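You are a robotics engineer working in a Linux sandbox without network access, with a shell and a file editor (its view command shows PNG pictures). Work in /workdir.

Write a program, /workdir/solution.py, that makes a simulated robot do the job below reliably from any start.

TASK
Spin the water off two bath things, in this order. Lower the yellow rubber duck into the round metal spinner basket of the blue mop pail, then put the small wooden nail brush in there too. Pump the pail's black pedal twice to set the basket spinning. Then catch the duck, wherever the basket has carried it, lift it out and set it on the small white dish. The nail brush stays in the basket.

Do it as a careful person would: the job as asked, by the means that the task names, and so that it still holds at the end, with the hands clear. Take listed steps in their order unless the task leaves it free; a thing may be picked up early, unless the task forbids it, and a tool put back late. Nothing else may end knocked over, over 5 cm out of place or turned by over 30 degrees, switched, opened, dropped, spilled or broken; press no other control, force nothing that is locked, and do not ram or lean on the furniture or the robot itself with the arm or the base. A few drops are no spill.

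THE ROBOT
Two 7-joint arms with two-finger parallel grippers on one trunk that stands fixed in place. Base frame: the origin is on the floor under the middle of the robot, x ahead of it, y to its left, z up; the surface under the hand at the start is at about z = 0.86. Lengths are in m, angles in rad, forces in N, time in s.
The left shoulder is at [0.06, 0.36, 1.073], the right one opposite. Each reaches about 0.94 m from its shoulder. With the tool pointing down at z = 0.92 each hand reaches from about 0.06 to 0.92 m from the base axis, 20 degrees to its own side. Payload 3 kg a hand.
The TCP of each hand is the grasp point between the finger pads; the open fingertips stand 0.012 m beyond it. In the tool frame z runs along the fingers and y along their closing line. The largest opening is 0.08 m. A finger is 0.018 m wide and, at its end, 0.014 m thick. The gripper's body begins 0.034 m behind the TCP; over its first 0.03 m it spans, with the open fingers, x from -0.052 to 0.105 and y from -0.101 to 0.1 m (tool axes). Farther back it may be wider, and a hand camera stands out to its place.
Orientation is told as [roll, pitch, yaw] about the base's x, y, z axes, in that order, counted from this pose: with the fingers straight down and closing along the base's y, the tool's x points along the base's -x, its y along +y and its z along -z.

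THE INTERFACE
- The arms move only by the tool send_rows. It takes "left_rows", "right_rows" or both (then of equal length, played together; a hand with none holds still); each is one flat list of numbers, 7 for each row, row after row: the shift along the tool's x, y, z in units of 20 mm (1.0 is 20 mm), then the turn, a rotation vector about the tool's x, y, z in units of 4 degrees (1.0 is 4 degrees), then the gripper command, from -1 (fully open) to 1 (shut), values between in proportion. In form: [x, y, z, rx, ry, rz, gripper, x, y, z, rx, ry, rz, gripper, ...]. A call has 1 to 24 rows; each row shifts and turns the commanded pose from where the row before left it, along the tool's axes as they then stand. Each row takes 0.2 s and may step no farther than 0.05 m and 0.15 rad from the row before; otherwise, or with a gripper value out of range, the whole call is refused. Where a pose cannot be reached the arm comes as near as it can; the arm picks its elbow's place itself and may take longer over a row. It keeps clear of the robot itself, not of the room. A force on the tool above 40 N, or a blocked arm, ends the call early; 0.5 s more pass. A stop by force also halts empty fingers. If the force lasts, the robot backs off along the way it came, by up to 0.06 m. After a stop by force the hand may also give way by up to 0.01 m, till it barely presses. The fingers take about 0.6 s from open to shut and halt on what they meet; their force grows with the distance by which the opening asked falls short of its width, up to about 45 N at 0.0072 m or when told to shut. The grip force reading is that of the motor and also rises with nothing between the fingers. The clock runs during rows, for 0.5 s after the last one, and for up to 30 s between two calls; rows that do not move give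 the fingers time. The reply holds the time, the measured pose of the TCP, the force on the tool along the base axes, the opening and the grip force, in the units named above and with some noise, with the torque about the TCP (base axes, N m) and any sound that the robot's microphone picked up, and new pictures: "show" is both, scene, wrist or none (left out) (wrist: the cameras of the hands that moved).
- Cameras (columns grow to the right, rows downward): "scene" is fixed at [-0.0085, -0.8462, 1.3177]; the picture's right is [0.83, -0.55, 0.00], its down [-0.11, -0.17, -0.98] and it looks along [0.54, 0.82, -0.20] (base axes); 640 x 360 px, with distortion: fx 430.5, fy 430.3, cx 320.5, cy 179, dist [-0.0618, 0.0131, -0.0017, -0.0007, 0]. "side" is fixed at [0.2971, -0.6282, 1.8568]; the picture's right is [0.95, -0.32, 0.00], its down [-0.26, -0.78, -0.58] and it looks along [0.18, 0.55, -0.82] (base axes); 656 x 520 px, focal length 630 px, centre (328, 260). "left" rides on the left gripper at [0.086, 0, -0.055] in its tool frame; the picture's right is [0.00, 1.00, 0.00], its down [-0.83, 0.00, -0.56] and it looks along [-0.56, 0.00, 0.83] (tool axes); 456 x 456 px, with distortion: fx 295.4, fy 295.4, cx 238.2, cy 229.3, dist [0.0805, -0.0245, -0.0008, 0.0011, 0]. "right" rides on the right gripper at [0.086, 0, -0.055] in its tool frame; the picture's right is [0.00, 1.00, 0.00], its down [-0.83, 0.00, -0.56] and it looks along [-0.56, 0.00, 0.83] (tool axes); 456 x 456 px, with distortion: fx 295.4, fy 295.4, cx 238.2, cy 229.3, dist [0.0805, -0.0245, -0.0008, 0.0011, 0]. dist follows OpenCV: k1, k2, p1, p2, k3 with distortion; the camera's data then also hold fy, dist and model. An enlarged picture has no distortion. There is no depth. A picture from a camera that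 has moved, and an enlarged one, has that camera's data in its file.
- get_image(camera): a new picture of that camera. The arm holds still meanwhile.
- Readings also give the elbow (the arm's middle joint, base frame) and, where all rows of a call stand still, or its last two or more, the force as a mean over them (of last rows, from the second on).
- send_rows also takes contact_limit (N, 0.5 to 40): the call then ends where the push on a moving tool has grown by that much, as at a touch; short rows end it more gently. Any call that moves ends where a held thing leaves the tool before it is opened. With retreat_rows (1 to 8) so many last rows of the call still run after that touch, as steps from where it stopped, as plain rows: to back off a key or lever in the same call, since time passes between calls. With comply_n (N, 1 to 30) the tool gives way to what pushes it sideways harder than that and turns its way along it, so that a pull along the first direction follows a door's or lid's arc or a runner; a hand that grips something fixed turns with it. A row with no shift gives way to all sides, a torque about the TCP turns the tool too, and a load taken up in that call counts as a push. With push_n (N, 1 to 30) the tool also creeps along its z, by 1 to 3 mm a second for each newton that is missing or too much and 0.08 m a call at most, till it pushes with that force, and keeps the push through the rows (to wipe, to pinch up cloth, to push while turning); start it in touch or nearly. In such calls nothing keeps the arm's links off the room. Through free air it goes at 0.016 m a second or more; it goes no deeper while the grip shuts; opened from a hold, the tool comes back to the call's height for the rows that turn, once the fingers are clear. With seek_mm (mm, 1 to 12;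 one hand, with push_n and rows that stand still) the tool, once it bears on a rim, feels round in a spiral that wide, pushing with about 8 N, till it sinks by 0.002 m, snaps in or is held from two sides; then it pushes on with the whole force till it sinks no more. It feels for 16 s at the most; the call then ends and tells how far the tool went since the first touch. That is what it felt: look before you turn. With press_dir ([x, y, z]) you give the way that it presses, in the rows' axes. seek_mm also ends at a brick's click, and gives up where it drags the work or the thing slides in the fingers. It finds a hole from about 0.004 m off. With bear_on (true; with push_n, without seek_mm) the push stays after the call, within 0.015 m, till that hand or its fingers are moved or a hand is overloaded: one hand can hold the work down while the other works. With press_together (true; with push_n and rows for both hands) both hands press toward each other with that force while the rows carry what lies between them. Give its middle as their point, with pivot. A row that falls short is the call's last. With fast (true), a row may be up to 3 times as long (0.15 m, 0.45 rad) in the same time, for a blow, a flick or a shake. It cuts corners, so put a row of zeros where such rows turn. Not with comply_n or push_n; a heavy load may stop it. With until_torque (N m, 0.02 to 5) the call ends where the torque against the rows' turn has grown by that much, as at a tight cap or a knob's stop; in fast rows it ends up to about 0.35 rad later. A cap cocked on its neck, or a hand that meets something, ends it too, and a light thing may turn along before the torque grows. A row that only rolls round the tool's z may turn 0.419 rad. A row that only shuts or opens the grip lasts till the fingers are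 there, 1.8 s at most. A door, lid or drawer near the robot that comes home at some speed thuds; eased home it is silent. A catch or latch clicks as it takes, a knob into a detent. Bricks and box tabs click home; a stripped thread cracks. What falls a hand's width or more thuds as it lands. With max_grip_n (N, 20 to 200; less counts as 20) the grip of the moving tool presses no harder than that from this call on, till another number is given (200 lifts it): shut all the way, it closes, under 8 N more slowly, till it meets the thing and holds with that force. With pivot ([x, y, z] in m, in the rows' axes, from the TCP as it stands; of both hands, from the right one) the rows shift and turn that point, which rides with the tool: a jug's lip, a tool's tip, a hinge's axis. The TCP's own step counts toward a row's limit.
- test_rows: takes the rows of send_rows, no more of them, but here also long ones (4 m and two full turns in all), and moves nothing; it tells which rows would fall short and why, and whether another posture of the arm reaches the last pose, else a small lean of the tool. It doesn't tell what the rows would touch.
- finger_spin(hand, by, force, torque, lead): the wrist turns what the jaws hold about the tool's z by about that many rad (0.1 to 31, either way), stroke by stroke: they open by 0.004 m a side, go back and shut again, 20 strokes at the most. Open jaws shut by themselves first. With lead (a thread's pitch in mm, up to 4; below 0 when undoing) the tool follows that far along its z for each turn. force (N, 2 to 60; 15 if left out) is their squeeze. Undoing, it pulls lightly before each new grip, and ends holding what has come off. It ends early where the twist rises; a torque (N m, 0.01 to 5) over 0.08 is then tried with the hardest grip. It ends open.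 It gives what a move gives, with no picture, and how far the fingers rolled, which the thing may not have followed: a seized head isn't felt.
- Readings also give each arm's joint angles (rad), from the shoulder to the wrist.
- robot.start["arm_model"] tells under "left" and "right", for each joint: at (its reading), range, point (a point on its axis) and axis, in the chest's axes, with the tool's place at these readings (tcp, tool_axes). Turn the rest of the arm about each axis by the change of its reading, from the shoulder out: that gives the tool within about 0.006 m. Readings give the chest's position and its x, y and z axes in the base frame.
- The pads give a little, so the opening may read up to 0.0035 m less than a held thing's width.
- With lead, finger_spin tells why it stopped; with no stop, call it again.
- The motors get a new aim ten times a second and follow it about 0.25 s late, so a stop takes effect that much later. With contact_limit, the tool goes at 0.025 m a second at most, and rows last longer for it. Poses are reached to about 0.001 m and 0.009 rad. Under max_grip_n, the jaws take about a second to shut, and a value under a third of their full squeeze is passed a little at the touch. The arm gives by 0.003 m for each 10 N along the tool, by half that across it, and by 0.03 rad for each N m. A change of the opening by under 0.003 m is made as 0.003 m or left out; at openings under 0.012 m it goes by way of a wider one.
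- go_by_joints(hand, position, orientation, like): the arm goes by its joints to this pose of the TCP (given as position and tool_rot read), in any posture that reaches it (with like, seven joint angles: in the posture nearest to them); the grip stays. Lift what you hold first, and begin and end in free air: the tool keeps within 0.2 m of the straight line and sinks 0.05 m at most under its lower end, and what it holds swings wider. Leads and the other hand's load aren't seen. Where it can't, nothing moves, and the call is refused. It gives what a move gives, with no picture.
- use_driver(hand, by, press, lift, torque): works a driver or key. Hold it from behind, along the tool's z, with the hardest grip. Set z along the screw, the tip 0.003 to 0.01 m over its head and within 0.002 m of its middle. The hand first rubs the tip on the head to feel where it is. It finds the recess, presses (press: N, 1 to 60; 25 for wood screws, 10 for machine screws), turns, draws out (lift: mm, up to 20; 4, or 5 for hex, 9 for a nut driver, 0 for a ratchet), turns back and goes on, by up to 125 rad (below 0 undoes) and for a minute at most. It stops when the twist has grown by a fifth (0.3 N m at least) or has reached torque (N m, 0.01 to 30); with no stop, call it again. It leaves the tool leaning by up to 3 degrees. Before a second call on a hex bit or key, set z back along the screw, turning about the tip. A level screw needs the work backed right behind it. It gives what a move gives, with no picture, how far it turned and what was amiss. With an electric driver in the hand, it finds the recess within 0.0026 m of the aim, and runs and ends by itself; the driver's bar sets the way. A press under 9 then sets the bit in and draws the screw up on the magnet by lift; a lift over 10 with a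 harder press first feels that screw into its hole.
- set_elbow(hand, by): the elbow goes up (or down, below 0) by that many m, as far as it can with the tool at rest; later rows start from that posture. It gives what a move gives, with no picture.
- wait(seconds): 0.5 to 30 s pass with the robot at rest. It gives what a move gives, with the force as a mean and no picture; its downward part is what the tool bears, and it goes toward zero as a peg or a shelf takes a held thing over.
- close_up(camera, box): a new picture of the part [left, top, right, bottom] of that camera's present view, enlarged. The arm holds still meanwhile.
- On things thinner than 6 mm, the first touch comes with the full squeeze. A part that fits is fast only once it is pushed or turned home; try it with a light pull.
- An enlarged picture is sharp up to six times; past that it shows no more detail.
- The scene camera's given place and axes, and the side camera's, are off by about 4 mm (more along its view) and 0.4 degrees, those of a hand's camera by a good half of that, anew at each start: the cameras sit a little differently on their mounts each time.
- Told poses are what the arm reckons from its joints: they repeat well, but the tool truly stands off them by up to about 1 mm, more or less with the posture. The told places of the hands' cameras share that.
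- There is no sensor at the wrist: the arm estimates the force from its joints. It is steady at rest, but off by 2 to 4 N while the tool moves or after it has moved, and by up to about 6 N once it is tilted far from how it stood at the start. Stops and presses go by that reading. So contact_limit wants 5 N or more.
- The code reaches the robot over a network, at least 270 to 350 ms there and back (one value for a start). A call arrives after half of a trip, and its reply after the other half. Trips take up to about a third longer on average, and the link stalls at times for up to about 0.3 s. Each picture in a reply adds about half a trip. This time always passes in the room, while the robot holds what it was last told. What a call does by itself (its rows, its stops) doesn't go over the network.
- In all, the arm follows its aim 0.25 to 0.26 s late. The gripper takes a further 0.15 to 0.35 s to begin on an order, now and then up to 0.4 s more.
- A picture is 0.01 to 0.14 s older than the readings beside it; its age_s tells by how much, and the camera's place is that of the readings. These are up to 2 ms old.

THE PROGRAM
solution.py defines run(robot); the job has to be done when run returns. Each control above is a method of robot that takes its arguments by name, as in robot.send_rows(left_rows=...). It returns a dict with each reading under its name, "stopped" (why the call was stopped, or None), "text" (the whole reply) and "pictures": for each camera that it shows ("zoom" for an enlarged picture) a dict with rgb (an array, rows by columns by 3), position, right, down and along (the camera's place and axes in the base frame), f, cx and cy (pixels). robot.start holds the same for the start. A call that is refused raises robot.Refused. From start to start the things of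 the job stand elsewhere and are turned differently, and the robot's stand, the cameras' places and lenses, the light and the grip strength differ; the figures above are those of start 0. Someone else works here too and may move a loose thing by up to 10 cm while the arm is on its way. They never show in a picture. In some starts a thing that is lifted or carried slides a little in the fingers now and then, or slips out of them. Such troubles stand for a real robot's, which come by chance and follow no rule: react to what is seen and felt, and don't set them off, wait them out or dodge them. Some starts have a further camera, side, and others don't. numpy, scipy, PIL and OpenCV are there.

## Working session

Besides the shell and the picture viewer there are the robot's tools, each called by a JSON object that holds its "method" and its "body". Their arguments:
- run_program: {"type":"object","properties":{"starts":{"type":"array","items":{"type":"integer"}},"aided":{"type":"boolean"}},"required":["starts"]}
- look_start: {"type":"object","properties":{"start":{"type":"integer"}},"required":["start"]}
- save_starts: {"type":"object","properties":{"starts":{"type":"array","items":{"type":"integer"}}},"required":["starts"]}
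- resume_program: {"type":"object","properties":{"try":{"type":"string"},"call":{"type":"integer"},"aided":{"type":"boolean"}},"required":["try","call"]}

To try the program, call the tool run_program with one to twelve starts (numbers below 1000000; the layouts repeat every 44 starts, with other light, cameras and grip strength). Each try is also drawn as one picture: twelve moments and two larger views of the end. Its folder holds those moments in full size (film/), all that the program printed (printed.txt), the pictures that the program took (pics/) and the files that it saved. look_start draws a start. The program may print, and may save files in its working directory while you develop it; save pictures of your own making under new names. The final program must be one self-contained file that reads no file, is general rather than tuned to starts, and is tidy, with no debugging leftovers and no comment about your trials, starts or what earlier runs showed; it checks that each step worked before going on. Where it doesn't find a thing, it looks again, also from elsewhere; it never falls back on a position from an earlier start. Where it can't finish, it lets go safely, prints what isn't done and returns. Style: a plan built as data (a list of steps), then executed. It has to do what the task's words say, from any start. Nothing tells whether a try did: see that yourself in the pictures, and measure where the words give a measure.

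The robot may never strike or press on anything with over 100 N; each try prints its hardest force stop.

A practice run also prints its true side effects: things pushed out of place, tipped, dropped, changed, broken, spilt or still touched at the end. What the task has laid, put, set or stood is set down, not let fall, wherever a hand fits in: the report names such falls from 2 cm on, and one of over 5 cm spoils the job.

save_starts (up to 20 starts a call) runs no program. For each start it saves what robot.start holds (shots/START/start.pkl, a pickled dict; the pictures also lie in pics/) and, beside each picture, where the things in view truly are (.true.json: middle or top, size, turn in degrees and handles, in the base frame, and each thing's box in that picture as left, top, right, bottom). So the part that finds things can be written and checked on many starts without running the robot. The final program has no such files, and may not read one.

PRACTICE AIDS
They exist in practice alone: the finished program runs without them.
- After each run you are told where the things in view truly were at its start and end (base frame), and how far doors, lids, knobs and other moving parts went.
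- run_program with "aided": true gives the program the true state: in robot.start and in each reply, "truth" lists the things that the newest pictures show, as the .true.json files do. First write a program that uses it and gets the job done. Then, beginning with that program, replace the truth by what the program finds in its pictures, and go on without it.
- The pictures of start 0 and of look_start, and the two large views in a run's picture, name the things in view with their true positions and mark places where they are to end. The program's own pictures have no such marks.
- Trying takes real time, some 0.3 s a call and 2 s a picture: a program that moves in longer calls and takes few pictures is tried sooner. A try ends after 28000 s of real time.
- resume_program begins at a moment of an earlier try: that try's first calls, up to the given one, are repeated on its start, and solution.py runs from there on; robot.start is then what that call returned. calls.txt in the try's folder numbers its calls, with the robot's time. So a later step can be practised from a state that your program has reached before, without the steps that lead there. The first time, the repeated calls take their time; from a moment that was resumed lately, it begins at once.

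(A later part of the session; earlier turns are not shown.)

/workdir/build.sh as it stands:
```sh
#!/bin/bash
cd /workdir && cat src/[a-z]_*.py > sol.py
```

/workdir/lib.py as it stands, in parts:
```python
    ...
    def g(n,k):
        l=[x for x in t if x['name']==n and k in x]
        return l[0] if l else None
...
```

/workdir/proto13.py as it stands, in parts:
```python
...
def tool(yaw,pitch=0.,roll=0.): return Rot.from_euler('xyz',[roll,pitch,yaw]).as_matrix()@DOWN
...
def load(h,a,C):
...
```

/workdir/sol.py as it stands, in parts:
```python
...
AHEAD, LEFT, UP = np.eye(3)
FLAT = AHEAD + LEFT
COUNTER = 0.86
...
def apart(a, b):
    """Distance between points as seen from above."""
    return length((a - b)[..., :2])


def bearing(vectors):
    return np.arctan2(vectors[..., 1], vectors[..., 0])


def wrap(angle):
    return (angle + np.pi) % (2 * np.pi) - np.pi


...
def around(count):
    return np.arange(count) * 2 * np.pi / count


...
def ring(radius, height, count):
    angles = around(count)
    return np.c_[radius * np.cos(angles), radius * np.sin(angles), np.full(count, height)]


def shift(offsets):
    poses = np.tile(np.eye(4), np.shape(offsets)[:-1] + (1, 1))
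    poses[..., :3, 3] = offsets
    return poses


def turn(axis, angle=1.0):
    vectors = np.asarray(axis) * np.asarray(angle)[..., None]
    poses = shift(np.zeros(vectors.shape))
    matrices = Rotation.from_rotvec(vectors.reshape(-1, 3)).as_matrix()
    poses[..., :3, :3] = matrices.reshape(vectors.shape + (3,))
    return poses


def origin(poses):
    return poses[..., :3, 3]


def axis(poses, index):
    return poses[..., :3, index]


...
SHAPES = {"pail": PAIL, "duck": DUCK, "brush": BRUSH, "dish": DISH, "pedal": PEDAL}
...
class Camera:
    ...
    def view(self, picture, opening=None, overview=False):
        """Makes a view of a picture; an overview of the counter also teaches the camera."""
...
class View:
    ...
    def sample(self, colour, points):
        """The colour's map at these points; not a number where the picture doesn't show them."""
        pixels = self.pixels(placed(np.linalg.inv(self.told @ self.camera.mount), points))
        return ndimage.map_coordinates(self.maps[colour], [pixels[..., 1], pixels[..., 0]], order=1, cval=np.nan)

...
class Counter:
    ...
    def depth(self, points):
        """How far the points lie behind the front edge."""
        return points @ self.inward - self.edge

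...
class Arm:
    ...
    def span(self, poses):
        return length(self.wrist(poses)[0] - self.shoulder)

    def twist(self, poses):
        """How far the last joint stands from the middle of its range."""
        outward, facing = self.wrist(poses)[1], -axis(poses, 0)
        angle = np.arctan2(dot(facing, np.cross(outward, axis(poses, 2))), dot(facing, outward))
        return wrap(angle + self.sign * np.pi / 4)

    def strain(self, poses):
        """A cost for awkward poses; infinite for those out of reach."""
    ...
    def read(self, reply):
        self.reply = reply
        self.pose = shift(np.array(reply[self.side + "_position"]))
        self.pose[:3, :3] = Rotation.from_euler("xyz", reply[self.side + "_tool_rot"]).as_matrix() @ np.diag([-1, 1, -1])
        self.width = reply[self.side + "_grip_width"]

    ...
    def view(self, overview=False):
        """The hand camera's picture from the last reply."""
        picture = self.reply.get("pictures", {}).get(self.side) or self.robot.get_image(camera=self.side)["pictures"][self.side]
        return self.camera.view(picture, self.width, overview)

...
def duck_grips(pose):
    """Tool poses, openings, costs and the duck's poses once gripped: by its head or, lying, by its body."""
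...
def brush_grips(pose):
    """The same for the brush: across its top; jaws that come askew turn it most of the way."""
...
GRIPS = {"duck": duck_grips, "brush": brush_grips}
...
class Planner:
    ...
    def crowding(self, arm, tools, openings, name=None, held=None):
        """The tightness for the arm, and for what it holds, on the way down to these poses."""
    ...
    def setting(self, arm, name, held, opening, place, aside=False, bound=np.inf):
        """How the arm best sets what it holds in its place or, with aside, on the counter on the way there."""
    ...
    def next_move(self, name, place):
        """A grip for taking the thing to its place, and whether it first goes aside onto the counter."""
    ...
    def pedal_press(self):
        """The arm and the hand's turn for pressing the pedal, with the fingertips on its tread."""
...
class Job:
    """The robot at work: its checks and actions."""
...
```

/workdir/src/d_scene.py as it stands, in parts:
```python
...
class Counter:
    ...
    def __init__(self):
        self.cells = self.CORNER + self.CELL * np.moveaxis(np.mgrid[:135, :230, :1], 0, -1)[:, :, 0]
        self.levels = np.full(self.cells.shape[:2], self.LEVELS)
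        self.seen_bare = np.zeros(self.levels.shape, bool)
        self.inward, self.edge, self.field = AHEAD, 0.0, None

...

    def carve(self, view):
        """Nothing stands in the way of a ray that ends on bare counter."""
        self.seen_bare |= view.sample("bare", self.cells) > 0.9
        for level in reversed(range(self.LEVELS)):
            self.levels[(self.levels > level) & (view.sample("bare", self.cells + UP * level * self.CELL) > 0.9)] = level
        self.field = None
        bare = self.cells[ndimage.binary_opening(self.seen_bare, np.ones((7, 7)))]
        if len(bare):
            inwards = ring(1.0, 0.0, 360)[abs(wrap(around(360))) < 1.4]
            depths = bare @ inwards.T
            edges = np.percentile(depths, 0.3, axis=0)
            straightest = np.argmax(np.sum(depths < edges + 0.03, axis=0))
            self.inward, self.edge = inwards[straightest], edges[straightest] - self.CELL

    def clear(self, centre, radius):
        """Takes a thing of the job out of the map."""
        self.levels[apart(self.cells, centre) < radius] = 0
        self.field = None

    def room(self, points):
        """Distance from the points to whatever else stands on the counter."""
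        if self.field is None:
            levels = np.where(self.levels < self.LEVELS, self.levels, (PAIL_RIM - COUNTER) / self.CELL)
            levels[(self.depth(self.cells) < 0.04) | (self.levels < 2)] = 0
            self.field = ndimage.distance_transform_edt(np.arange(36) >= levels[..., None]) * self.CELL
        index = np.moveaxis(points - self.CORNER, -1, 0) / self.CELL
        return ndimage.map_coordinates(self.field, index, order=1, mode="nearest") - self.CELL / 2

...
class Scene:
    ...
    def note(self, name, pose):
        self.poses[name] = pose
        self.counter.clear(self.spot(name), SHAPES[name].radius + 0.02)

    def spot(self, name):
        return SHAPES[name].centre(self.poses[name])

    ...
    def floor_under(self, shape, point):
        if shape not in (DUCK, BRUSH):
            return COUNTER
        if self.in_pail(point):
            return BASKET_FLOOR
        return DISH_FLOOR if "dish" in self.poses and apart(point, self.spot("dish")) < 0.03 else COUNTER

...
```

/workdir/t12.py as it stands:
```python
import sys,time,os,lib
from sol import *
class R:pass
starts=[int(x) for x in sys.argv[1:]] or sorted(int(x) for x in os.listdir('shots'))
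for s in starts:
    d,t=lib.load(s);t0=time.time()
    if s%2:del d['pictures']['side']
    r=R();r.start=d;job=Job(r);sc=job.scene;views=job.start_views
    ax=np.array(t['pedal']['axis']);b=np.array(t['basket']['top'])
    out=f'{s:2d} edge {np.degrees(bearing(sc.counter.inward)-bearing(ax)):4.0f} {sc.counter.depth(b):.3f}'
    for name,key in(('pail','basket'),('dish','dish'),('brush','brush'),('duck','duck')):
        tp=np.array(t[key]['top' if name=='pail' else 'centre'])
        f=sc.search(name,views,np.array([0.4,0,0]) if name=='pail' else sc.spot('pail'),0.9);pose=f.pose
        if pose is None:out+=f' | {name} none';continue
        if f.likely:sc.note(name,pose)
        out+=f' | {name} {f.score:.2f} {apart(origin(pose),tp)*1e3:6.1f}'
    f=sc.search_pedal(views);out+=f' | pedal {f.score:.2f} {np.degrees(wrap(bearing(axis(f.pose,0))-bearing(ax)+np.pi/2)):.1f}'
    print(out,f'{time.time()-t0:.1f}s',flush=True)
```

View /workdir/view/a.png

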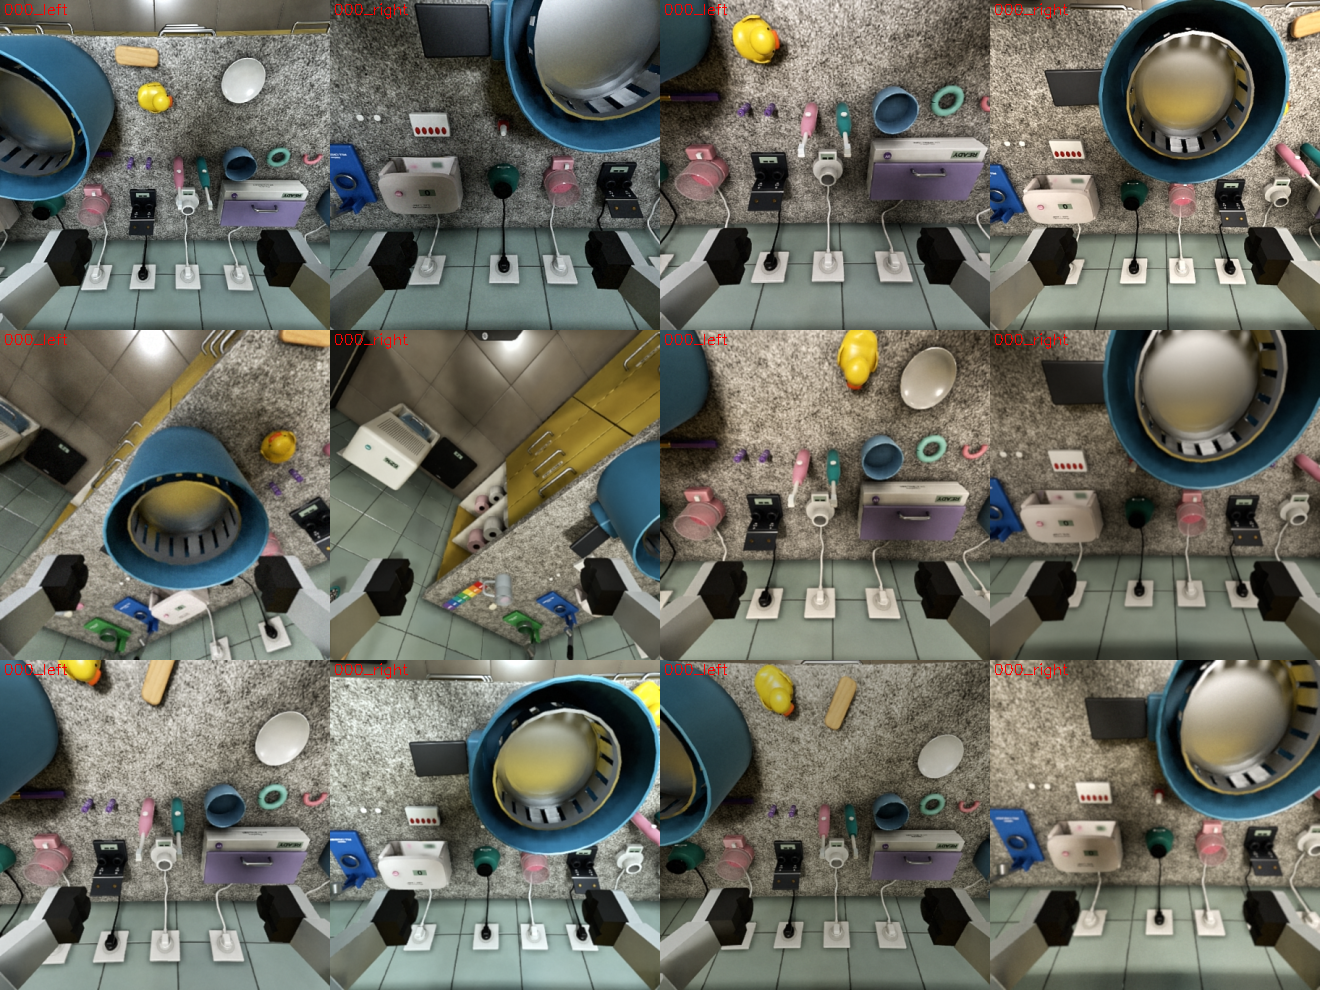

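```bash
cd /workdir && python3 - <<'E'
import re
p='src/d_scene.py';s=open(p).read()
old=s[s.index("            depths = bare @ inwards.T"):s.index("    def clear(self")]
new='''            fronts, backs = np.percentile(bare @ inwards.T, [0.3, 99.7], axis=0)
            narrowest = np.argmin(backs - fronts)
            self.inward, self.edge = inwards[narrowest], fronts[narrowest] - self.CELL

'''
s=s.replace(old,new);open(p,'w').write(s)
E
./build.sh && (python3 t12.py $(seq 0 23) > /tmp/a.txt & python3 t12.py $(seq 24 47) 61 62 > /tmp/b.txt; wait; cat /tmp/a.txt /tmp/b.txt)
```

```text
 0 edge    2 0.114 | pail 0.51    0.3 | dish 0.75    0.5 | brush 0.58    0.9 | duck 0.45    1.3 | pedal 0.41 0.1 7.8s
 1 edge    0 0.140 | pail 0.56    2.4 | dish 0.50    6.3 | brush 0.35  629.8 | duck 0.54    3.8 | pedal 0.38 -0.1 5.8s
 2 edge    1 0.123 | pail 0.78    2.5 | dish 0.80    1.8 | brush 0.77    1.1 | duck 0.65    0.5 | pedal 0.23 6.2 6.9s
 3 edge    0 0.150 | pail 0.67    6.1 | dish 0.71    7.2 | brush 0.65    6.0 | duck 0.61    5.5 | pedal 0.36 0.3 6.1s
 4 edge    0 0.140 | pail 0.71    3.8 | dish 0.81    3.9 | brush 0.66    1.8 | duck 0.54    3.0 | pedal 0.60 0.4 7.8s
 5 edge    0 0.140 | pail 0.72    2.7 | dish 0.60    1.1 | brush 0.77    4.1 | duck 0.60    4.9 | pedal 0.58 -0.1 6.1s
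 6 edge    0 0.140 | pail 0.51    2.7 | dish 0.64    3.7 | brush 0.59    1.2 | duck 0.43    1.6 | pedal 0.46 -0.3 7.1s
 7 edge    3 0.071 | pail 0.59    3.9 | dish 0.62    0.3 | brush 0.67    5.5 | duck 0.41    2.5 | pedal 0.26 -0.0 4.4s
 8 edge    0 0.140 | pail 0.63    3.2 | dish 0.77    1.7 | brush 0.75    2.4 | duck 0.60    0.1 | pedal 0.27 0.4 7.4s
 9 edge    0 0.140 | pail 0.73    2.2 | dish 0.61    5.8 | brush 0.63    2.5 | duck 0.55    2.9 | pedal 0.58 0.5 5.6s
10 edge    2 0.114 | pail 0.49    2.8 | dish 0.66    7.6 | brush 0.68    7.4 | duck 0.46    5.5 | pedal 0.33 -0.3 6.6s
11 edge    0 0.140 | pail 0.73    2.5 | dish 0.64    1.0 | brush 0.72    2.9 | duck 0.58    2.3 | pedal 0.55 0.1 6.3s
12 edge    0 0.140 | pail 0.68    5.9 | dish 0.44    6.3 | brush 0.63    5.7 | duck 0.57    4.7 | pedal 0.45 0.3 8.8s
13 edge    0 0.150 | pail 0.59    1.5 | dish 0.88    1.7 | brush 0.72    0.5 | duck 0.52    1.1 | pedal 0.40 -0.7 5.2s
14 edge   -9 0.098 | pail 0.61    4.8 | dish 0.79    8.5 | brush 0.69    6.4 | duck 0.45   10.5 | pedal 0.16 -0.3 8.1s
15 edge    0 0.140 | pail 0.62    0.6 | dish 0.66    5.6 | brush 0.75    2.6 | duck 0.66    3.2 | pedal 0.41 -0.3 6.1s
16 edge    2 -0.006 | pail 0.56    3.4 | dish 0.49    1.3 | brush 0.71   11.2 | duck 0.51    2.1 | pedal 0.32 -0.7 6.5s
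17 edge  -19 0.209 | pail 0.72    2.1 | dish 0.86    4.4 | brush 0.77    2.8 | duck 0.58    2.5 | pedal 0.23 11.9 6.4s
18 edge    1 0.142 | pail 0.65    2.5 | dish 0.81    3.4 | brush 0.65    2.8 | duck 0.58    3.9 | pedal 0.38 -0.1 8.6s
19 edge    0 0.140 | pail 0.71    6.6 | dish 0.91    5.1 | brush 0.53    5.9 | duck 0.50    5.0 | pedal 0.48 0.2 6.7s
20 edge    0 0.140 | pail 0.63    3.2 | dish 0.94    0.2 | brush 0.69    2.4 | duck 0.49    2.7 | pedal 0.50 -0.0 9.5s
21 edge   -2 0.057 | pail 0.38   13.2 | dish 0.54 1408.7 | brush 0.50   23.0 | duck 0.49 1161.4 | pedal 0.22 -138.4 4.4s
22 edge   -3 0.115 | pail 0.60    2.3 | dish 0.82    1.7 | brush 0.77    2.2 | duck 0.48    3.2 | pedal 0.26 -0.2 8.0s
23 edge    0 0.140 | pail 0.64    3.9 | dish 0.70    6.6 | brush 0.54    3.3 | duck 0.42    9.7 | pedal 0.54 0.5 5.5s
24 edge   -2 0.100 | pail 0.50    2.9 | dish 0.67    2.9 | brush 0.70    1.9 | duck 0.60    2.3 | pedal 0.43 0.1 6.7s
25 edge   43 -0.016 | pail 0.71    0.3 | dish 0.93    1.9 | brush 0.71    2.7 | duck 0.58    2.8 | pedal 0.34 -0.5 6.3s
26 edge    0 0.140 | pail 0.73    1.4 | dish 0.69    2.2 | brush 0.74    1.6 | duck 0.63    2.4 | pedal 0.60 -0.1 7.2s
27 edge    0 0.140 | pail 0.62    1.1 | dish 0.58    4.6 | brush 0.58    3.5 | duck 0.58    1.4 | pedal 0.30 -0.5 5.7s
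28 edge    1 0.144 | pail 0.74    2.5 | dish 0.76    1.6 | brush 0.61    5.1 | duck 0.60    0.6 | pedal 0.32 0.2 9.1s
29 edge   -4 0.143 | pail 0.65    5.8 | dish 0.82   20.9 | brush 0.68   15.6 | duck 0.55    2.9 | pedal 0.26 -0.2 6.5s
30 edge    0 0.140 | pail 0.56    0.9 | dish 0.51    6.1 | brush 0.55    8.0 | duck 0.39    0.7 | pedal 0.44 0.0 7.9s
31 edge   -1 0.151 | pail 0.68    4.0 | dish 0.51    4.8 | brush 0.71    2.3 | duck 0.58    2.0 | pedal 0.55 -0.4 5.6s
32 edge    0 0.140 | pail 0.72    2.5 | dish 0.83    2.4 | brush 0.81    1.3 | duck 0.68    0.6 | pedal 0.46 -0.6 7.8s
33 edge    1 0.134 | pail 0.67    3.1 | dish 0.77    5.1 | brush 0.77    3.5 | duck 0.55    2.2 | pedal 0.39 0.6 6.3s
34 edge    0 0.140 | pail 0.53    4.0 | dish 0.60    4.2 | brush 0.47    2.9 | duck 0.46    3.9 | pedal 0.29 -0.2 8.7s
35 edge    1 0.125 | pail 0.54    6.5 | dish 0.62    5.7 | brush 0.48   10.8 | duck 0.40    6.4 | pedal 0.36 -0.7 4.9s
36 edge    0 0.140 | pail 0.65    1.6 | dish 0.93    0.4 | brush 0.77    1.4 | duck 0.67    0.4 | pedal 0.43 -0.1 10.0s
37 edge    1 0.120 | pail 0.70    0.9 | dish 0.88    3.8 | brush 0.82    3.1 | duck 0.72    3.9 | pedal 0.52 -0.4 5.3s
38 edge    2 0.115 | pail 0.61    5.3 | dish 0.64    4.1 | brush 0.71    2.0 | duck 0.51    2.0 | pedal 0.32 -0.3 8.2s
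39 edge    0 0.140 | pail 0.71    2.1 | dish 0.63    1.6 | brush 0.86    5.7 | duck 0.58    2.2 | pedal 0.42 0.2 6.2s
40 edge   -0 0.153 | pail 0.67    2.2 | dish 0.90    2.3 | brush 0.73    0.8 | duck 0.58    3.9 | pedal 0.36 -0.3 7.8s
41 edge    0 0.140 | pail 0.73    0.2 | dish 0.76    4.1 | brush 0.52    0.6 | duck 0.56    2.5 | pedal 0.48 -0.2 6.5s
42 edge    0 0.140 | pail 0.67    1.4 | dish 0.71    1.1 | brush 0.57    1.8 | duck 0.60    0.9 | pedal 0.33 0.2 8.5s
43 edge   -1 0.139 | pail 0.73    2.6 | dish 0.60    1.9 | brush 0.70    3.4 | duck 0.49    2.0 | pedal 0.58 0.3 5.4s
44 edge   -4 0.132 | pail 0.47    1.7 | dish 0.52    4.2 | brush 0.43    1.8 | duck 0.36    2.1 | pedal 0.36 -0.2 7.6s
45 edge    0 0.130 | pail 0.61    4.1 | dish 0.63    2.1 | brush 0.59    0.8 | duck 0.58    2.2 | pedal 0.26 -0.1 5.8s
46 edge   -1 0.137 | pail 0.65    3.5 | dish 0.76    1.4 | brush 0.71    2.7 | duck 0.58    2.0 | pedal 0.29 -0.3 7.5s
47 edge    0 0.150 | pail 0.67    3.0 | dish 0.81    4.6 | brush 0.68    3.5 | duck 0.51    3.3 | pedal 0.55 -0.3 5.5s
61 edge    0 0.160 | pail 0.72    4.3 | dish 0.87    5.8 | brush 0.59    7.2 | duck 0.62    4.8 | pedal 0.19 0.5 5.1s
62 edge   -0 0.146 | pail 0.54    3.0 | dish 0.75    2.1 | brush 0.69    2.1 | duck 0.57    3.5 | pedal 0.31 -0.3 8.8s
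```

```bash
cd /workdir && cat > t14.py <<'E'
import sys,time,os,lib
from sol import *
class R:pass
ims=[]
for s in [int(x) for x in sys.argv[1:]]:
    d,t=lib.load(s)
    r=R();r.start=d;job=Job(r);c=job.scene.counter
    im=np.dstack([c.seen_bare*255,ndimage.binary_opening(c.seen_bare,np.ones((7,7)))*255,255-c.levels*28]).astype(np.uint8)
    im[abs(c.depth(c.cells))<0.005]=(0,0,255)
    im=cv2.resize(im[::-1,::-1],None,fx=2,fy=2,interpolation=cv2.INTER_NEAREST);cv2.putText(im,str(s),(5,20),0,0.7,(0,255,255),2);ims.append(im)
while len(ims)%3:ims.append(ims[0]*0)
cv2.imwrite('view/a.png',np.vstack([np.hstack(ims[i:i+3]) for i in range(0,len(ims),3)]))
E
python3 t14.py 17 25 14 21 16 44 29 18 5
```

```text
(no output)
```

View /workdir/view/a.png

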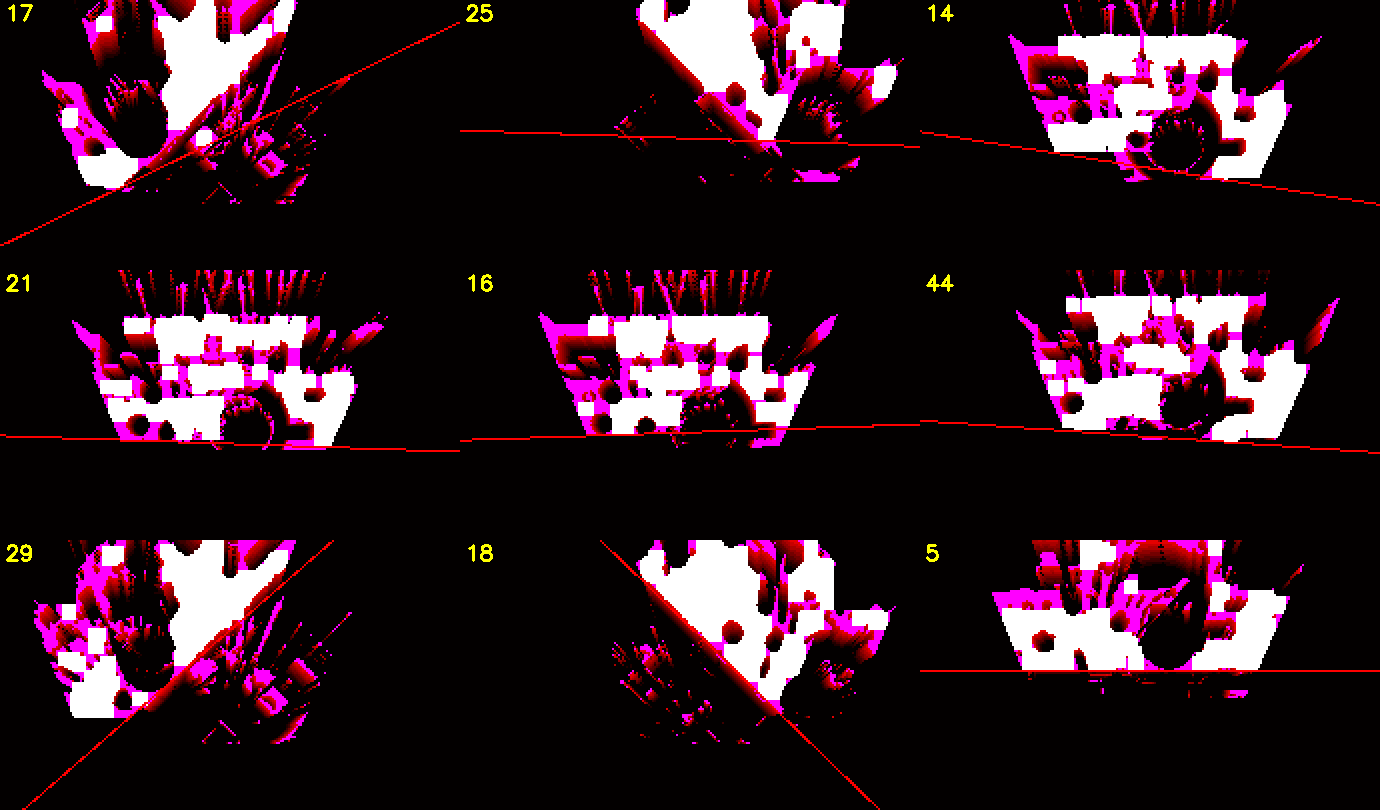

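```bash
cd /workdir && python3 - <<'E'
import re
p='src/d_scene.py';s=open(p).read()
old=s[s.index("    def carve(self, view):"):s.index("    def room(self")]
new='''    def carve(self, view):
        """Nothing stands in the way of a ray that ends on bare counter."""
        self.seen |= np.isfinite(view.sample("bare", self.cells))
        for level in reversed(range(self.LEVELS)):
            clear = view.sample("bare", self.cells + UP * level * self.CELL) > 0.9
            self.levels[clear & (self.levels > level)] = level
        self.revise()

    def clear(self, centre, radius):
        """Takes a thing of the job out of the map."""
        self.levels[apart(self.cells, centre) < radius] = 0
        self.revise()

    def revise(self):
        """The counter runs along the longest straight border of its bare top."""
        self.field = None
        top = ndimage.binary_opening(self.levels == 0, np.ones((7, 7)))
        border = self.cells[top & ndimage.binary_dilation(self.seen & (self.levels > 0))]
        if len(border):
            inwards = ring(1.0, 0.0, 360)[abs(wrap(around(360))) < 1.2]
            votes = [np.convolve(np.bincount(((border @ inward + 2) / self.CELL).astype(int)), [1, 2, 1]).max()
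                     for inward in inwards]
            self.inward = inwards[np.argmax(votes)]
            self.edge = np.percentile(self.cells[top] @ self.inward, 1)

'''
s=s.replace(old,new).replace("self.seen_bare = np.zeros","self.seen = np.zeros");open(p,'w').write(s)
E
./build.sh; sed -i 's/c.seen_bare/(c.levels==0)/g' t14.py; cat > t15.py <<'E'
import sys,time,os,lib
from sol import *
class R:pass
out=[]
for s in sorted(int(x) for x in os.listdir('shots')):
    d,t=lib.load(s)
    r=R();r.start=d;job=Job(r);sc=job.scene
    ax=np.array(t['pedal']['axis']);b=np.array(t['basket']['top'])
    o=f'{s:2d} edge {np.degrees(bearing(sc.counter.inward)-bearing(ax)):4.0f} {sc.counter.depth(b):.3f}'
    sc.note('pail',shift(b*FLAT+UP*COUNTER))
    print(o,f'-> {np.degrees(bearing(sc.counter.inward)-bearing(ax)):4.0f} {sc.counter.depth(b):.3f}',end=' | ' if s%3!=2 else '\n')
E
python3 t15.py
```

```text
 0 edge    0 0.110 ->    0 0.130 |  1 edge    1 0.123 ->    1 0.139 |  2 edge    1 0.103 ->    1 0.131
 3 edge    1 0.134 ->    1 0.139 |  4 edge    0 0.130 ->    0 0.138 |  5 edge    0 0.130 ->    0 0.140
 6 edge    0 0.130 ->    0 0.140 |  7 edge   -1 0.081 ->   -1 0.131 |  8 edge    0 0.130 ->    0 0.140
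 9 edge    1 0.126 ->    0 0.140 | 10 edge   -7 0.151 ->    0 0.130 | 11 edge    0 0.130 ->    0 0.130
12 edge    1 0.125 ->    1 0.137 | 13 edge    0 0.130 ->    0 0.140 | 14 edge    0 0.110 ->    0 0.138
15 edge    0 0.130 ->    0 0.130 | 16 edge    0 -0.020 ->    0 0.140 | 17 edge   -1 0.252 ->   -1 0.242
18 edge   -0 0.136 ->   -0 0.144 | 19 edge    0 0.130 ->    0 0.130 | 20 edge    0 0.130 ->    0 0.130
21 edge    0 0.033 ->    0 0.140 | 22 edge   -1 0.096 ->   -1 0.132 | 23 edge    0 0.130 ->    0 0.140
24 edge    1 0.096 ->    1 0.131 | 25 edge   -1 0.154 ->   -1 0.154 | 26 edge    0 0.130 ->    0 0.130
27 edge    0 0.120 ->    0 0.131 | 28 edge    1 0.126 ->    1 0.137 | 29 edge   -1 0.138 ->    1 0.156
30 edge    1 0.124 ->    1 0.132 | 31 edge    0 0.130 ->    0 0.140 | 32 edge    0 0.130 ->    0 0.130
33 edge    1 0.117 ->    1 0.132 | 34 edge    0 0.130 ->    0 0.140 | 35 edge  -15 0.245 ->   -1 0.139
36 edge    0 0.120 ->    0 0.140 | 37 edge    3 0.110 ->    0 0.130 | 38 edge   -1 0.120 ->   -1 0.131
39 edge    1 0.125 ->    0 0.130 | 40 edge   -0 0.136 ->   -0 0.143 | 41 edge    0 0.130 ->    0 0.130
42 edge    0 0.130 ->    0 0.140 | 43 edge   -1 0.126 ->   -1 0.139 | 44 edge    0 0.120 ->    0 0.140
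45 edge   -1 0.123 ->   -1 0.139 | 46 edge   -1 0.120 ->    1 0.141 | 47 edge    1 0.134 ->    1 0.139
61 edge   -1 0.138 ->   -1 0.144 | 62 edge   -0 0.136 ->   -1 0.150
```

```bash
cd /workdir && python3 - <<'E'
p='src/d_scene.py';s=open(p).read()
s=s.replace('''            self.edge = np.percentile(self.cells[top] @ self.inward, 1)
''','''            pieces = ndimage.label(top)[0]
            self.edge = np.percentile(self.cells[pieces == np.bincount(pieces[top]).argmax()] @ self.inward, 0.5)
''');open(p,'w').write(s)
E
./build.sh; python3 t15.py | awk '{print}' | cut -c1-130 | head -20; python3 - <<'E'
import lib,json
d,t=lib.load(0);print(json.dumps(t,indent=0).replace('\n',' '))
E
cat > t16.py <<'E'
import sys,time,os,lib
from sol import *
class R:pass
def tpose(name,t):
    k={'pail':'basket'}.get(name,name);x=t[k]
    if name=='pail':return shift(np.array(x['top'])*FLAT+UP*COUNTER)
    if name=='pedal':return shift(np.array(t['basket']['top'])*FLAT+UP*COUNTER)@turn(UP,bearing(np.array(x['axis']))-np.pi/2)
    p=shift(np.array(x['centre'])*FLAT+UP*(COUNTER+SHAPES[name].rests[0][1]))@turn(UP,np.radians(x['yaw']))
    return p
def desc(c):
    a=c.arm;lean=np.arccos(-c.tool[2,2])
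    return f"{a.side[0]} c{c.cost:4.1f} lean{lean:4.2f} sp{a.span(c.tool):.2f} tw{a.twist(c.tool):4.1f}"
def setup(s):
    d,t=lib.load(s)
    r=R();r.start=d;job=Job(r);sc=job.scene
    for n in SHAPES:sc.note(n,tpose(n,t))
    return job,t
def carry(job,name,place):
    sc,pl=job.scene,job.planner;out=''
    for i in range(4):
        t0=time.time()
        try:g,aside=pl.next_move(name,place)
        except Setback as e:return out+f' FAIL {e}'
        held=np.linalg.inv(g.tool)@g.thing
        st=pl.setting(g.arm,name,held,0.058,place,aside)
        skew=np.degrees(wrap(2*(bearing(axis(g.tool,0))-bearing(axis(sc.poses[name],0))))/2)
        out+=f' [{"aside " if aside else ""}{desc(g)} sk{skew:3.0f} > {desc(st)} {time.time()-t0:.1f}s]'
        th=st.thing;fl=sc.floor_under(SHAPES[name],origin(th))
        sc.note(name,shift(origin(th)*FLAT+UP*(fl+SHAPES[name].rests[0][1]))@turn(UP,bearing(axis(th,0))))
        if not aside:return out
    return out+' LOOP'
if __name__=='__main__':
  for s in [int(x) for x in sys.argv[1:]]:
    job,t=setup(s);sc=job.scene
    print(s,'duck ',carry(job,'duck','pail'))
    print(s,'brush',carry(job,'brush','pail'))
    try:print(s,'pedal',desc(job.planner.pedal_press()))
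    except Setback as e:print(s,'pedal FAIL',e)
    c=shift(sc.spot('pail'));rot=c@turn(UP,s*1.7)@np.linalg.inv(c)
    for n in GRIPS:sc.poses[n]=rot@sc.poses[n]
    print(s,'out  ',carry(job,'duck','dish'),flush=True)
E
timeout 500 python3 t16.py 0 1 2 3 6
```

```text
 0 edge    0 0.080 ->    0 0.160 |  1 edge    1 0.127 ->    1 0.151 |  2 edge    1 0.038 ->    1 0.152
 3 edge    1 0.136 ->    1 0.150 |  4 edge    0 0.130 ->    0 0.150 |  5 edge    0 0.130 ->    0 0.150
 6 edge    0 0.130 ->    0 0.150 |  7 edge   -1 -0.353 ->   -1 -0.353 |  8 edge    0 0.130 ->    0 0.150
 9 edge    1 0.127 ->    0 0.150 | 10 edge   -7 0.060 ->    0 0.150 | 11 edge    0 0.130 ->    0 0.150
12 edge    1 0.120 ->    1 0.151 | 13 edge    0 0.140 ->    0 0.150 | 14 edge    0 -0.010 ->    0 -0.010
15 edge    0 0.130 ->    0 0.150 | 16 edge    0 -0.000 ->    0 0.160 | 17 edge   -1 0.148 ->   -1 0.157
18 edge   -0 0.136 ->   -0 0.151 | 19 edge    0 0.130 ->    0 0.150 | 20 edge    0 0.130 ->    0 0.150
21 edge    0 -0.350 ->    0 0.160 | 22 edge   -1 0.116 ->   -1 0.160 | 23 edge    0 0.130 ->    0 0.150
24 edge    1 0.107 ->    1 0.150 | 25 edge   -1 0.157 ->   -1 0.158 | 26 edge    0 0.130 ->    0 0.150
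27 edge    0 0.130 ->    0 0.150 | 28 edge    1 0.135 ->    1 0.151 | 29 edge   -1 0.148 ->    1 0.161
30 edge    1 0.126 ->    1 0.150 | 31 edge    0 0.130 ->    0 0.152 | 32 edge    0 0.130 ->    0 0.150
33 edge    1 0.124 ->    1 0.150 | 34 edge    0 0.130 ->    0 0.150 | 35 edge  -15 0.272 ->   -1 0.159
36 edge    0 0.120 ->    0 0.150 | 37 edge    3 0.121 ->    0 0.157 | 38 edge   -1 -0.057 ->   -1 0.151
39 edge    1 0.126 ->    0 0.150 | 40 edge   -0 0.143 ->   -0 0.150 | 41 edge    0 0.130 ->    0 0.150
42 edge    0 0.130 ->    0 0.150 | 43 edge   -1 0.127 ->   -1 0.151 | 44 edge    0 0.140 ->    0 0.150
45 edge   -1 0.131 ->   -1 0.151 | 46 edge   -1 0.121 ->    1 0.151 | 47 edge    1 0.134 ->    1 0.150
61 edge   -1 0.142 ->   -1 0.152 | 62 edge   -0 0.136 ->   -1 0.153
{ "duck": { "name": "rubber duck", "centre": [ 0.445, 0.009, 0.898 ], "size": [ 0.086, 0.068, 0.075 ], "yaw": 42.0, "tilt": 0, "foot_top_z": [ 0.86, 0.935 ], "box": [ 129, 6, 185, 78 ] }, "brush": { "name": "nail brush", "centre": [ 0.465, 0.137, 0.877 ], "size": [ 0.095, 0.036, 0.034 ], "yaw": -25.0, "tilt": 0, "foot_top_z": [ 0.86, 0.894 ], "box": [ 227, 22, 272, 96 ] }, "dish": { "name": "tablet dish", "centre": [ 0.58, 0.383, 0.867 ], "size": [ 0.104, 0.104, 0.013 ], "yaw": -99.0, "tilt": 0, "foot_top_z": [ 0.86, 0.873 ], "box": [ 355, 103, 420, 164 ] }, "basket": { "name": "mop spinner basket", "top": [ 0.53, -0.2, 0.978 ], "size": [ 0.18, 0.18 ], "yaw": 1.0 }, "pedal": { "name": "mop pail pedal", "centre": [ 0.53, -0.417, 0.956 ], "handles": [ [ 0.53, -0.445, 0.969 ] ], "moves": "turns", "axis": [ 1.0, 0.0, 0.0 ], "pivot": [ 0.53, -0.363, 0.945 ], "now": -0.0, "shut_open": [ 0.0, 42.0 ] }, "spin": { "name": "mop spinner basket", "centre": [ 0.53, -0.2, 1.001 ], "moves": "turns", "axis": [ 0.0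, 0.0, 1.0 ], "pivot": [ 0.53, -0.2, 0.97 ], "now": 1.3, "shut_open": [ 0.0, 360.0 ], "box": [ -4, 64, 66, 221 ] } }
```

```bash
cd /workdir && python3 - <<'E'
p='src/d_scene.py';s=open(p).read()
s=s.replace('''            pieces = ndimage.label(top)[0]
            self.edge = np.percentile(self.cells[pieces == np.bincount(pieces[top]).argmax()] @ self.inward, 0.5)
''','''            self.edge = np.percentile(self.cells[top] @ self.inward, 1.5)
''');open(p,'w').write(s)
E
./build.sh; cat > /tmp/p.py <<'E'
import sys;sys.path.insert(0,'/workdir')
from t16 import *
job,t=setup(0);sc,pl=job.scene,job.planner
tools,op,costs,things=duck_grips(sc.poses['duck'])
for arm in job.arms:
    t0=time.time();tot=costs+arm.strain(tools);some=np.flatnonzero(tot<np.inf);print(len(some))
    cr=pl.crowding(arm,tools[some],op[some],'duck');print(time.time()-t0,np.sort(tot[some]+cr)[:10],np.isfinite(cr).sum())
    i=some[np.argmin(tot[some]+cr)];t0=time.time()
    st=pl.setting(arm,'duck',np.linalg.inv(tools[i])@things[i],0.058,'pail');print(st.cost,time.time()-t0)
E
timeout 200 python3 /tmp/p.py
```

```text
362
0.1605980396270752 [0.0508081  0.05561734 0.13146813 0.14740083 0.23057506 0.24070212
 0.24439975 0.31113692 0.31766395 0.46551991] 200
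0.5595275717779868 0.017150163650512695
362
0.03651285171508789 [0.22439774 0.25499953 0.32537248 0.50058633 0.51709345 0.53790431
 0.5714966  0.60134979 0.67364642 0.67439774] 166
1.1787035579375833 0.07921123504638672
```

```bash
cd /workdir && timeout -s INT 40 python3 -u -m cProfile -s cumtime t16.py 0 2>&1 | head -50
```

```text
0 duck   [l c 0.1 lean0.00 sp0.44 tw-0.4 sk 30 > l c 0.6 lean0.00 sp0.67 tw-0.7 0.3s]
         3067764 function calls (3050023 primitive calls) in 39.948 seconds

   Ordered by: cumulative time

   ncalls  tottime  percall  cumtime  percall filename:lineno(function)
    532/1    0.008    0.000   39.949   39.949 {built-in method builtins.exec}
        1    0.000    0.000   39.949   39.949 t16.py:1(<module>)
        2    0.000    0.000   38.765   19.383 t16.py:18(carry)
        2    0.000    0.000   38.741   19.370 sol.py:979(next_move)
        2    0.004    0.002   38.740   19.370 sol.py:956(transfer)
       49    0.068    0.001   38.284    0.781 sol.py:910(setting)
     1964    0.207    0.000   38.283    0.019 sol.py:868(crowding)
       49    0.040    0.001   37.936    0.774 sol.py:784(cheapest)
     1960    0.052    0.000   37.876    0.019 sol.py:953(<lambda>)
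     3923    7.254    0.002   33.281    0.008 sol.py:849(tightness)
    71001    0.111    0.000   17.926    0.000 sol.py:44(length)
    71001    2.945    0.000   17.805    0.000 _linalg.py:2623(norm)
   104108   16.284    0.000   16.284    0.000 {method 'reduce' of 'numpy.ufunc' objects}
     3923    0.691    0.000    5.415    0.001 sol.py:442(room)
     3943    0.061    0.000    4.355    0.001 _interpolation.py:374(map_coordinates)
     3943    4.044    0.001    4.044    0.001 {built-in method scipy.ndimage._nd_image.geometric_transform}
     3990    0.449    0.000    2.566    0.001 sol.py:56(apart)
     1964    0.622    0.000    2.196    0.001 sol.py:677(bulk)
     1964    0.211    0.000    1.941    0.001 sol.py:669(eased)
       72    0.004    0.000    1.415    0.020 __init__.py:1(<module>)
    17999    1.245    0.000    1.297    0.000 sol.py:113(placed)
    12107    0.062    0.000    1.213    0.000 fromnumeric.py:69(_wrapreduction)
     3922    0.028    0.000    1.086    0.000 fromnumeric.py:3190(min)
    15691    0.353    0.000    0.911    0.000 sol.py:851(cost)
     7966    0.254    0.000    0.690    0.000 sol.py:643(wrist)
     5947    0.039    0.000    0.663    0.000 sol.py:650(span)
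        1    0.000    0.000    0.604    0.604 t16.py:13(setup)
    649/2    0.003    0.000    0.579    0.290 <frozen importlib._bootstrap>:1349(_find_and_load)
    647/2    0.003    0.000    0.579    0.290 <frozen importlib._bootstrap>:1304(_find_and_load_unlocked)
    620/2    0.002    0.000    0.579    0.290 <frozen importlib._bootstrap>:911(_load_unlocked)
    507/2    0.001    0.000    0.579    0.289 <frozen importlib._bootstrap_external>:1017(exec_module)
   1529/6    0.003    0.000    0.579    0.096 <frozen importlib._bootstrap>:480(_call_with_frames_removed)
     6106    0.404    0.000    0.575    0.000 sol.py:93(turn)
        1    0.000    0.000    0.569    0.569 sol.py:1019(__init__)
        4    0.001    0.000    0.519    0.130 sol.py:298(view)
    21673    0.261    0.000    0.500    0.000 sol.py:69(ramp)
     5951    0.210    0.000    0.481    0.000 numeric.py:1556(cross)
        1    0.000    0.000    0.449    0.449 sol.py:1(<module>)
    14085    0.111    0.000    0.433    0.000 sol.py:87(shift)
  525/179    0.001    0.000    0.422    0.002 <frozen importlib._bootstrap>:1398(_handle_fromlist)
     5907    0.035    0.000    0.404    0.000 _function_base_impl.py:1527(interp)
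    13914    0.105    0.000    0.390    0.000 sol.py:48(unit)
    21777    0.112    0.000    0.387    0.000 numeric.py:1482(moveaxis)
   511/82    0.001    0.000    0.361    0.004 {built-in method builtins.__import__}
```

```bash
cd /workdir && cat > /tmp/p.py <<'E'
import sys;sys.path.insert(0,'/workdir')
from t16 import *
job,t=setup(0);sc,pl=job.scene,job.planner
print(carry(job,'duck','pail'));print(origin(sc.poses['duck'])-sc.spot('pail'),np.degrees(bearing(axis(sc.poses['duck'],0))))
tools,op,costs,things=brush_grips(sc.poses['brush'])
arm=job.arms[0]
tot=costs+arm.strain(tools);some=np.flatnonzero(tot<np.inf);print(len(some))
cr=pl.crowding(arm,tools[some],op[some],'brush');o=np.argsort(tot[some]+cr)[:14]
for k in o:
    i=some[k];t0=time.time();held=np.linalg.inv(tools[i])@things[i]
    st=pl.setting(arm,'brush',held,0.058,'pail');print(round((tot[some]+cr)[k],2),origin(held).round(3),st.cost,time.time()-t0,end=' ')
    if st.arm:print(desc(st),(origin(st.tool)-sc.spot('pail')).round(3),(origin(st.thing)-sc.spot('pail')).round(3),np.degrees(bearing(axis(st.thing,0))).round())
    else:print()
E
timeout 200 python3 /tmp/p.py; ls runs; cat proto13.py | head -80
```

```text
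 [l c 0.1 lean0.00 sp0.44 tw-0.4 sk 30 > l c 0.6 lean0.00 sp0.67 tw-0.7 0.3s]
[-0.03261856 -0.02116343  0.118     ] 14.99999999999998
583
0.04 [0.025 0.    0.016] 8.71230865264872 0.7295835018157959 l c 8.7 lean0.30 sp0.63 tw-1.0 [-0.001  0.025  0.179] [0.024 0.039 0.171] -150.0
0.04 [0.013 0.    0.016] 6.321305859118784 0.7507972717285156 l c 6.3 lean0.15 sp0.64 tw-1.3 [0.017 0.027 0.176] [0.032 0.031 0.162] -165.0
0.04 [0.    0.    0.016] 6.872568198606436 0.7559022903442383 l c 6.9 lean0.30 sp0.63 tw-1.2 [0.029 0.031 0.179] [0.034 0.032 0.164] -165.0
0.04 [-0.013  0.     0.016] 6.032123477854466 0.9254422187805176 l c 6.0 lean0.00 sp0.66 tw 1.9 [0.017 0.027 0.174] [0.03  0.031 0.158] 15.0
0.04 [-0.025  0.     0.016] inf 0.687964677810669 
0.11 [0.025 0.    0.016] 8.712308652648712 0.7106685638427734 l c 8.7 lean0.30 sp0.63 tw-1.0 [-0.001  0.025  0.179] [0.024 0.039 0.171] 30.0
0.11 [0.013 0.    0.016] 6.321305859118784 0.8113486766815186 l c 6.3 lean0.15 sp0.64 tw-1.3 [0.017 0.027 0.176] [0.032 0.031 0.162] 15.0
0.11 [0.    0.    0.016] 6.872568198606427 0.7652084827423096 l c 6.9 lean0.30 sp0.63 tw-1.2 [0.029 0.031 0.179] [0.034 0.032 0.164] 15.0
0.11 [-0.013  0.     0.016] 6.032123477854475 0.8028645515441895 l c 6.0 lean0.00 sp0.66 tw 1.9 [0.017 0.027 0.174] [0.03  0.031 0.158] -165.0
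0.11 [-0.025  0.     0.016] inf 0.7826757431030273 
0.19 [0.027 0.    0.012] 6.590119809777773 0.7400643825531006 l c 6.6 lean0.15 sp0.65 tw 1.4 [0.04  0.012 0.176] [0.016 0.018 0.16 ] -15.0
0.19 [0.015 0.    0.014] 6.508092878092714 0.810002326965332 l c 6.5 lean0.15 sp0.64 tw-1.0 [0.01  0.031 0.176] [0.025 0.04  0.165] -150.0
0.19 [0.002 0.    0.016] 6.434032968188974 0.813589334487915 l c 6.4 lean0.15 sp0.65 tw 1.6 [0.036 0.022 0.176] [0.036 0.022 0.16 ] 0.0
0.19 [-0.01   0.     0.018] 5.906652770292947 0.6517279148101807 l c 5.9 lean0.15 sp0.64 tw 1.9 [0.017 0.027 0.176] [0.03  0.031 0.16 ] 15.0
004_start1
005_start1
006_start0
007_start0
008_start0
008_start21
008_start27
008_start37
009_start1
009_start37
010_start0
011_start0
012_start44
013_start44
014_start38
015_start28
import numpy as np, cv2, pickle
from scipy.spatial.transform import Rotation as Rot
DOWN=np.diag([-1.,1.,-1.])
def Rz(a): return Rot.from_euler('z',a).as_matrix()
def tool(yaw,pitch=0.,roll=0.): return Rot.from_euler('xyz',[roll,pitch,yaw]).as_matrix()@DOWN
class H:
    def __init__(s,robot):
        s.r=robot;s.last=robot.start;s.g={'left':-1.,'right':-1.};s.truth=robot.start.get('truth')
    def up(s,rep):
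        if 't' in rep:s.last=rep
        for l in rep['text'].split('\n'):
            if not l.startswith(('taken','stops so','t:','left_','right_','chest','left joints allow','right joints allow')):print('  NOTE',l)
        if rep.get('truth'): s.truth=rep['truth']
        return rep
    def T(s,n,k):
        t=s.truth['things'] if isinstance(s.truth,dict) else s.truth
        l=[x for x in t if x['name']==n and k in x]
        return l[0] if l else None
    def pose(s,h):
        return np.array(s.last[h+'_position']),Rot.from_euler('xyz',s.last[h+'_tool_rot']).as_matrix()@DOWN
    def go(s,h,p,R=None,step=0.04,grip=None,still=0,**kw):
        p0,R0=s.pose(h);p=np.array(p,float)
        if R is None:R=R0
        if grip is not None:s.g[h]=grip
        rv=Rot.from_matrix(R0.T@R).as_rotvec()
        n=max(1,int(np.ceil(np.linalg.norm(p-p0)/step)),int(np.ceil(np.linalg.norm(rv)/0.14)))
        rows=[]
        for i in range(n):
            Ri=R0@Rot.from_rotvec(rv*i/n).as_matrix()
            rows.append(list(Ri.T@(p-p0)/n/0.02)+list(rv/n/np.radians(4))+[s.g[h]])
        rows+=[[0]*6+[s.g[h]]]*still
        for i in range(0,len(rows),24):
            k=dict(kw)
            if i+24<len(rows):k.pop('show',None)
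            rep=s.up(s.r.send_rows(**{h+'_rows':[float(x) for r in rows[i:i+24] for x in r]},**k))
            if rep['stopped']:break
        q,Q=s.pose(h)
        print('t%.1f'%rep['t'],h,'to',p.round(4),'err',((q-p)*1e3).round(1),'rot',np.degrees(Rot.from_matrix(Q.T@R).magnitude()).round(2),'F',rep[h+'_contact_force'],'w',rep[h+'_grip_width'],rep[h+'_grip_force'],rep['stopped'] or '')
        return rep
    def grip(s,h,g,n=6,**kw):
        s.g[h]=g
        rep=s.up(s.r.send_rows(**{h+'_rows':([0.]*6+[float(g)])*n},**kw))
        print('t%.1f'%rep['t'],h,'grip',g,'w',rep[h+'_grip_width'],rep[h+'_grip_force'],'F',rep[h+'_contact_force'],rep['stopped'] or '')
        return rep
def project(c,P):
    P=np.asarray(P,float)-c['position']
    z=P@c['along'];x=P@c['right']/z;y=P@c['down']/z
    return np.array([c['cx']+c['f']*x,c['cy']+c['f']*y])
def zoom(h,cam,c,P,half):
    u=project(c,P)
    H_,W_=c['rgb'].shape[:2]
    box=[int(max(0,u[0]-half)),int(max(0,u[1]-half)),int(min(W_,u[0]+half)),int(min(H_,u[1]+half))]
    return h.r.close_up(camera=cam,box=box)

def st(h):
    for n,k in(('rubber duck','yaw'),('nail brush','yaw'),('mop spinner basket','now'),('mop pail pedal','now')):
        t=h.T(n,k)
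        if t:print('  ',n.split()[-1],t['centre'] if k=='yaw' else '',t[k],t.get('tilt',''),t.get('foot_top_z',''),end=';')
    print()
Z=np.array([0,0,1.])
import io,contextlib
def load(h,a,C):
    h.go('left',[0.35,0.45,1.3],tool(0))
    for k in range(5):
        D=h.T('rubber duck','yaw');yaw=np.radians(D['yaw'])
        head=np.array(D['centre'])+Rz(yaw)@[0.0162,0,0];head[2]=0.86+0.0534
        h.go(a,h.pose(a)[0]*[1,1,0]+Z*1.21,grip=-1)
        h.go(a,head+Z*0.3,tool(yaw))
        h.go(a,head+Z*0.08,show='wrist')
        if h.T('rubber duck','yaw')['centre']!=D['centre']:continue
        h.go(a,head+Z*0.004,step=0.02,contact_limit=6,show='wrist')
        if h.T('rubber duck','yaw')['centre']!=D['centre']:continue
        h.grip(a,1,8,max_grip_n=20)
        r=h.go(a,head+Z*0.3,step=0.02)
        if not r['stopped']:break
        h.go(a,h.pose(a)[0]*[1,1,0]+Z*1.21,grip=-1,show='wrist')
    tgt=C+[-0.028,0,0.0574]
    h.go(a,tgt+Z*0.15,tool(0))
    h.go(a,tgt+Z*0.15+[0.028,0.026,0],tool(-np.pi/2+0.5));tgt=C+Rz(-np.pi/2+0.5)@[-0.018,0,0.0574]
    h.go(a,tgt+Z*0.15)
```

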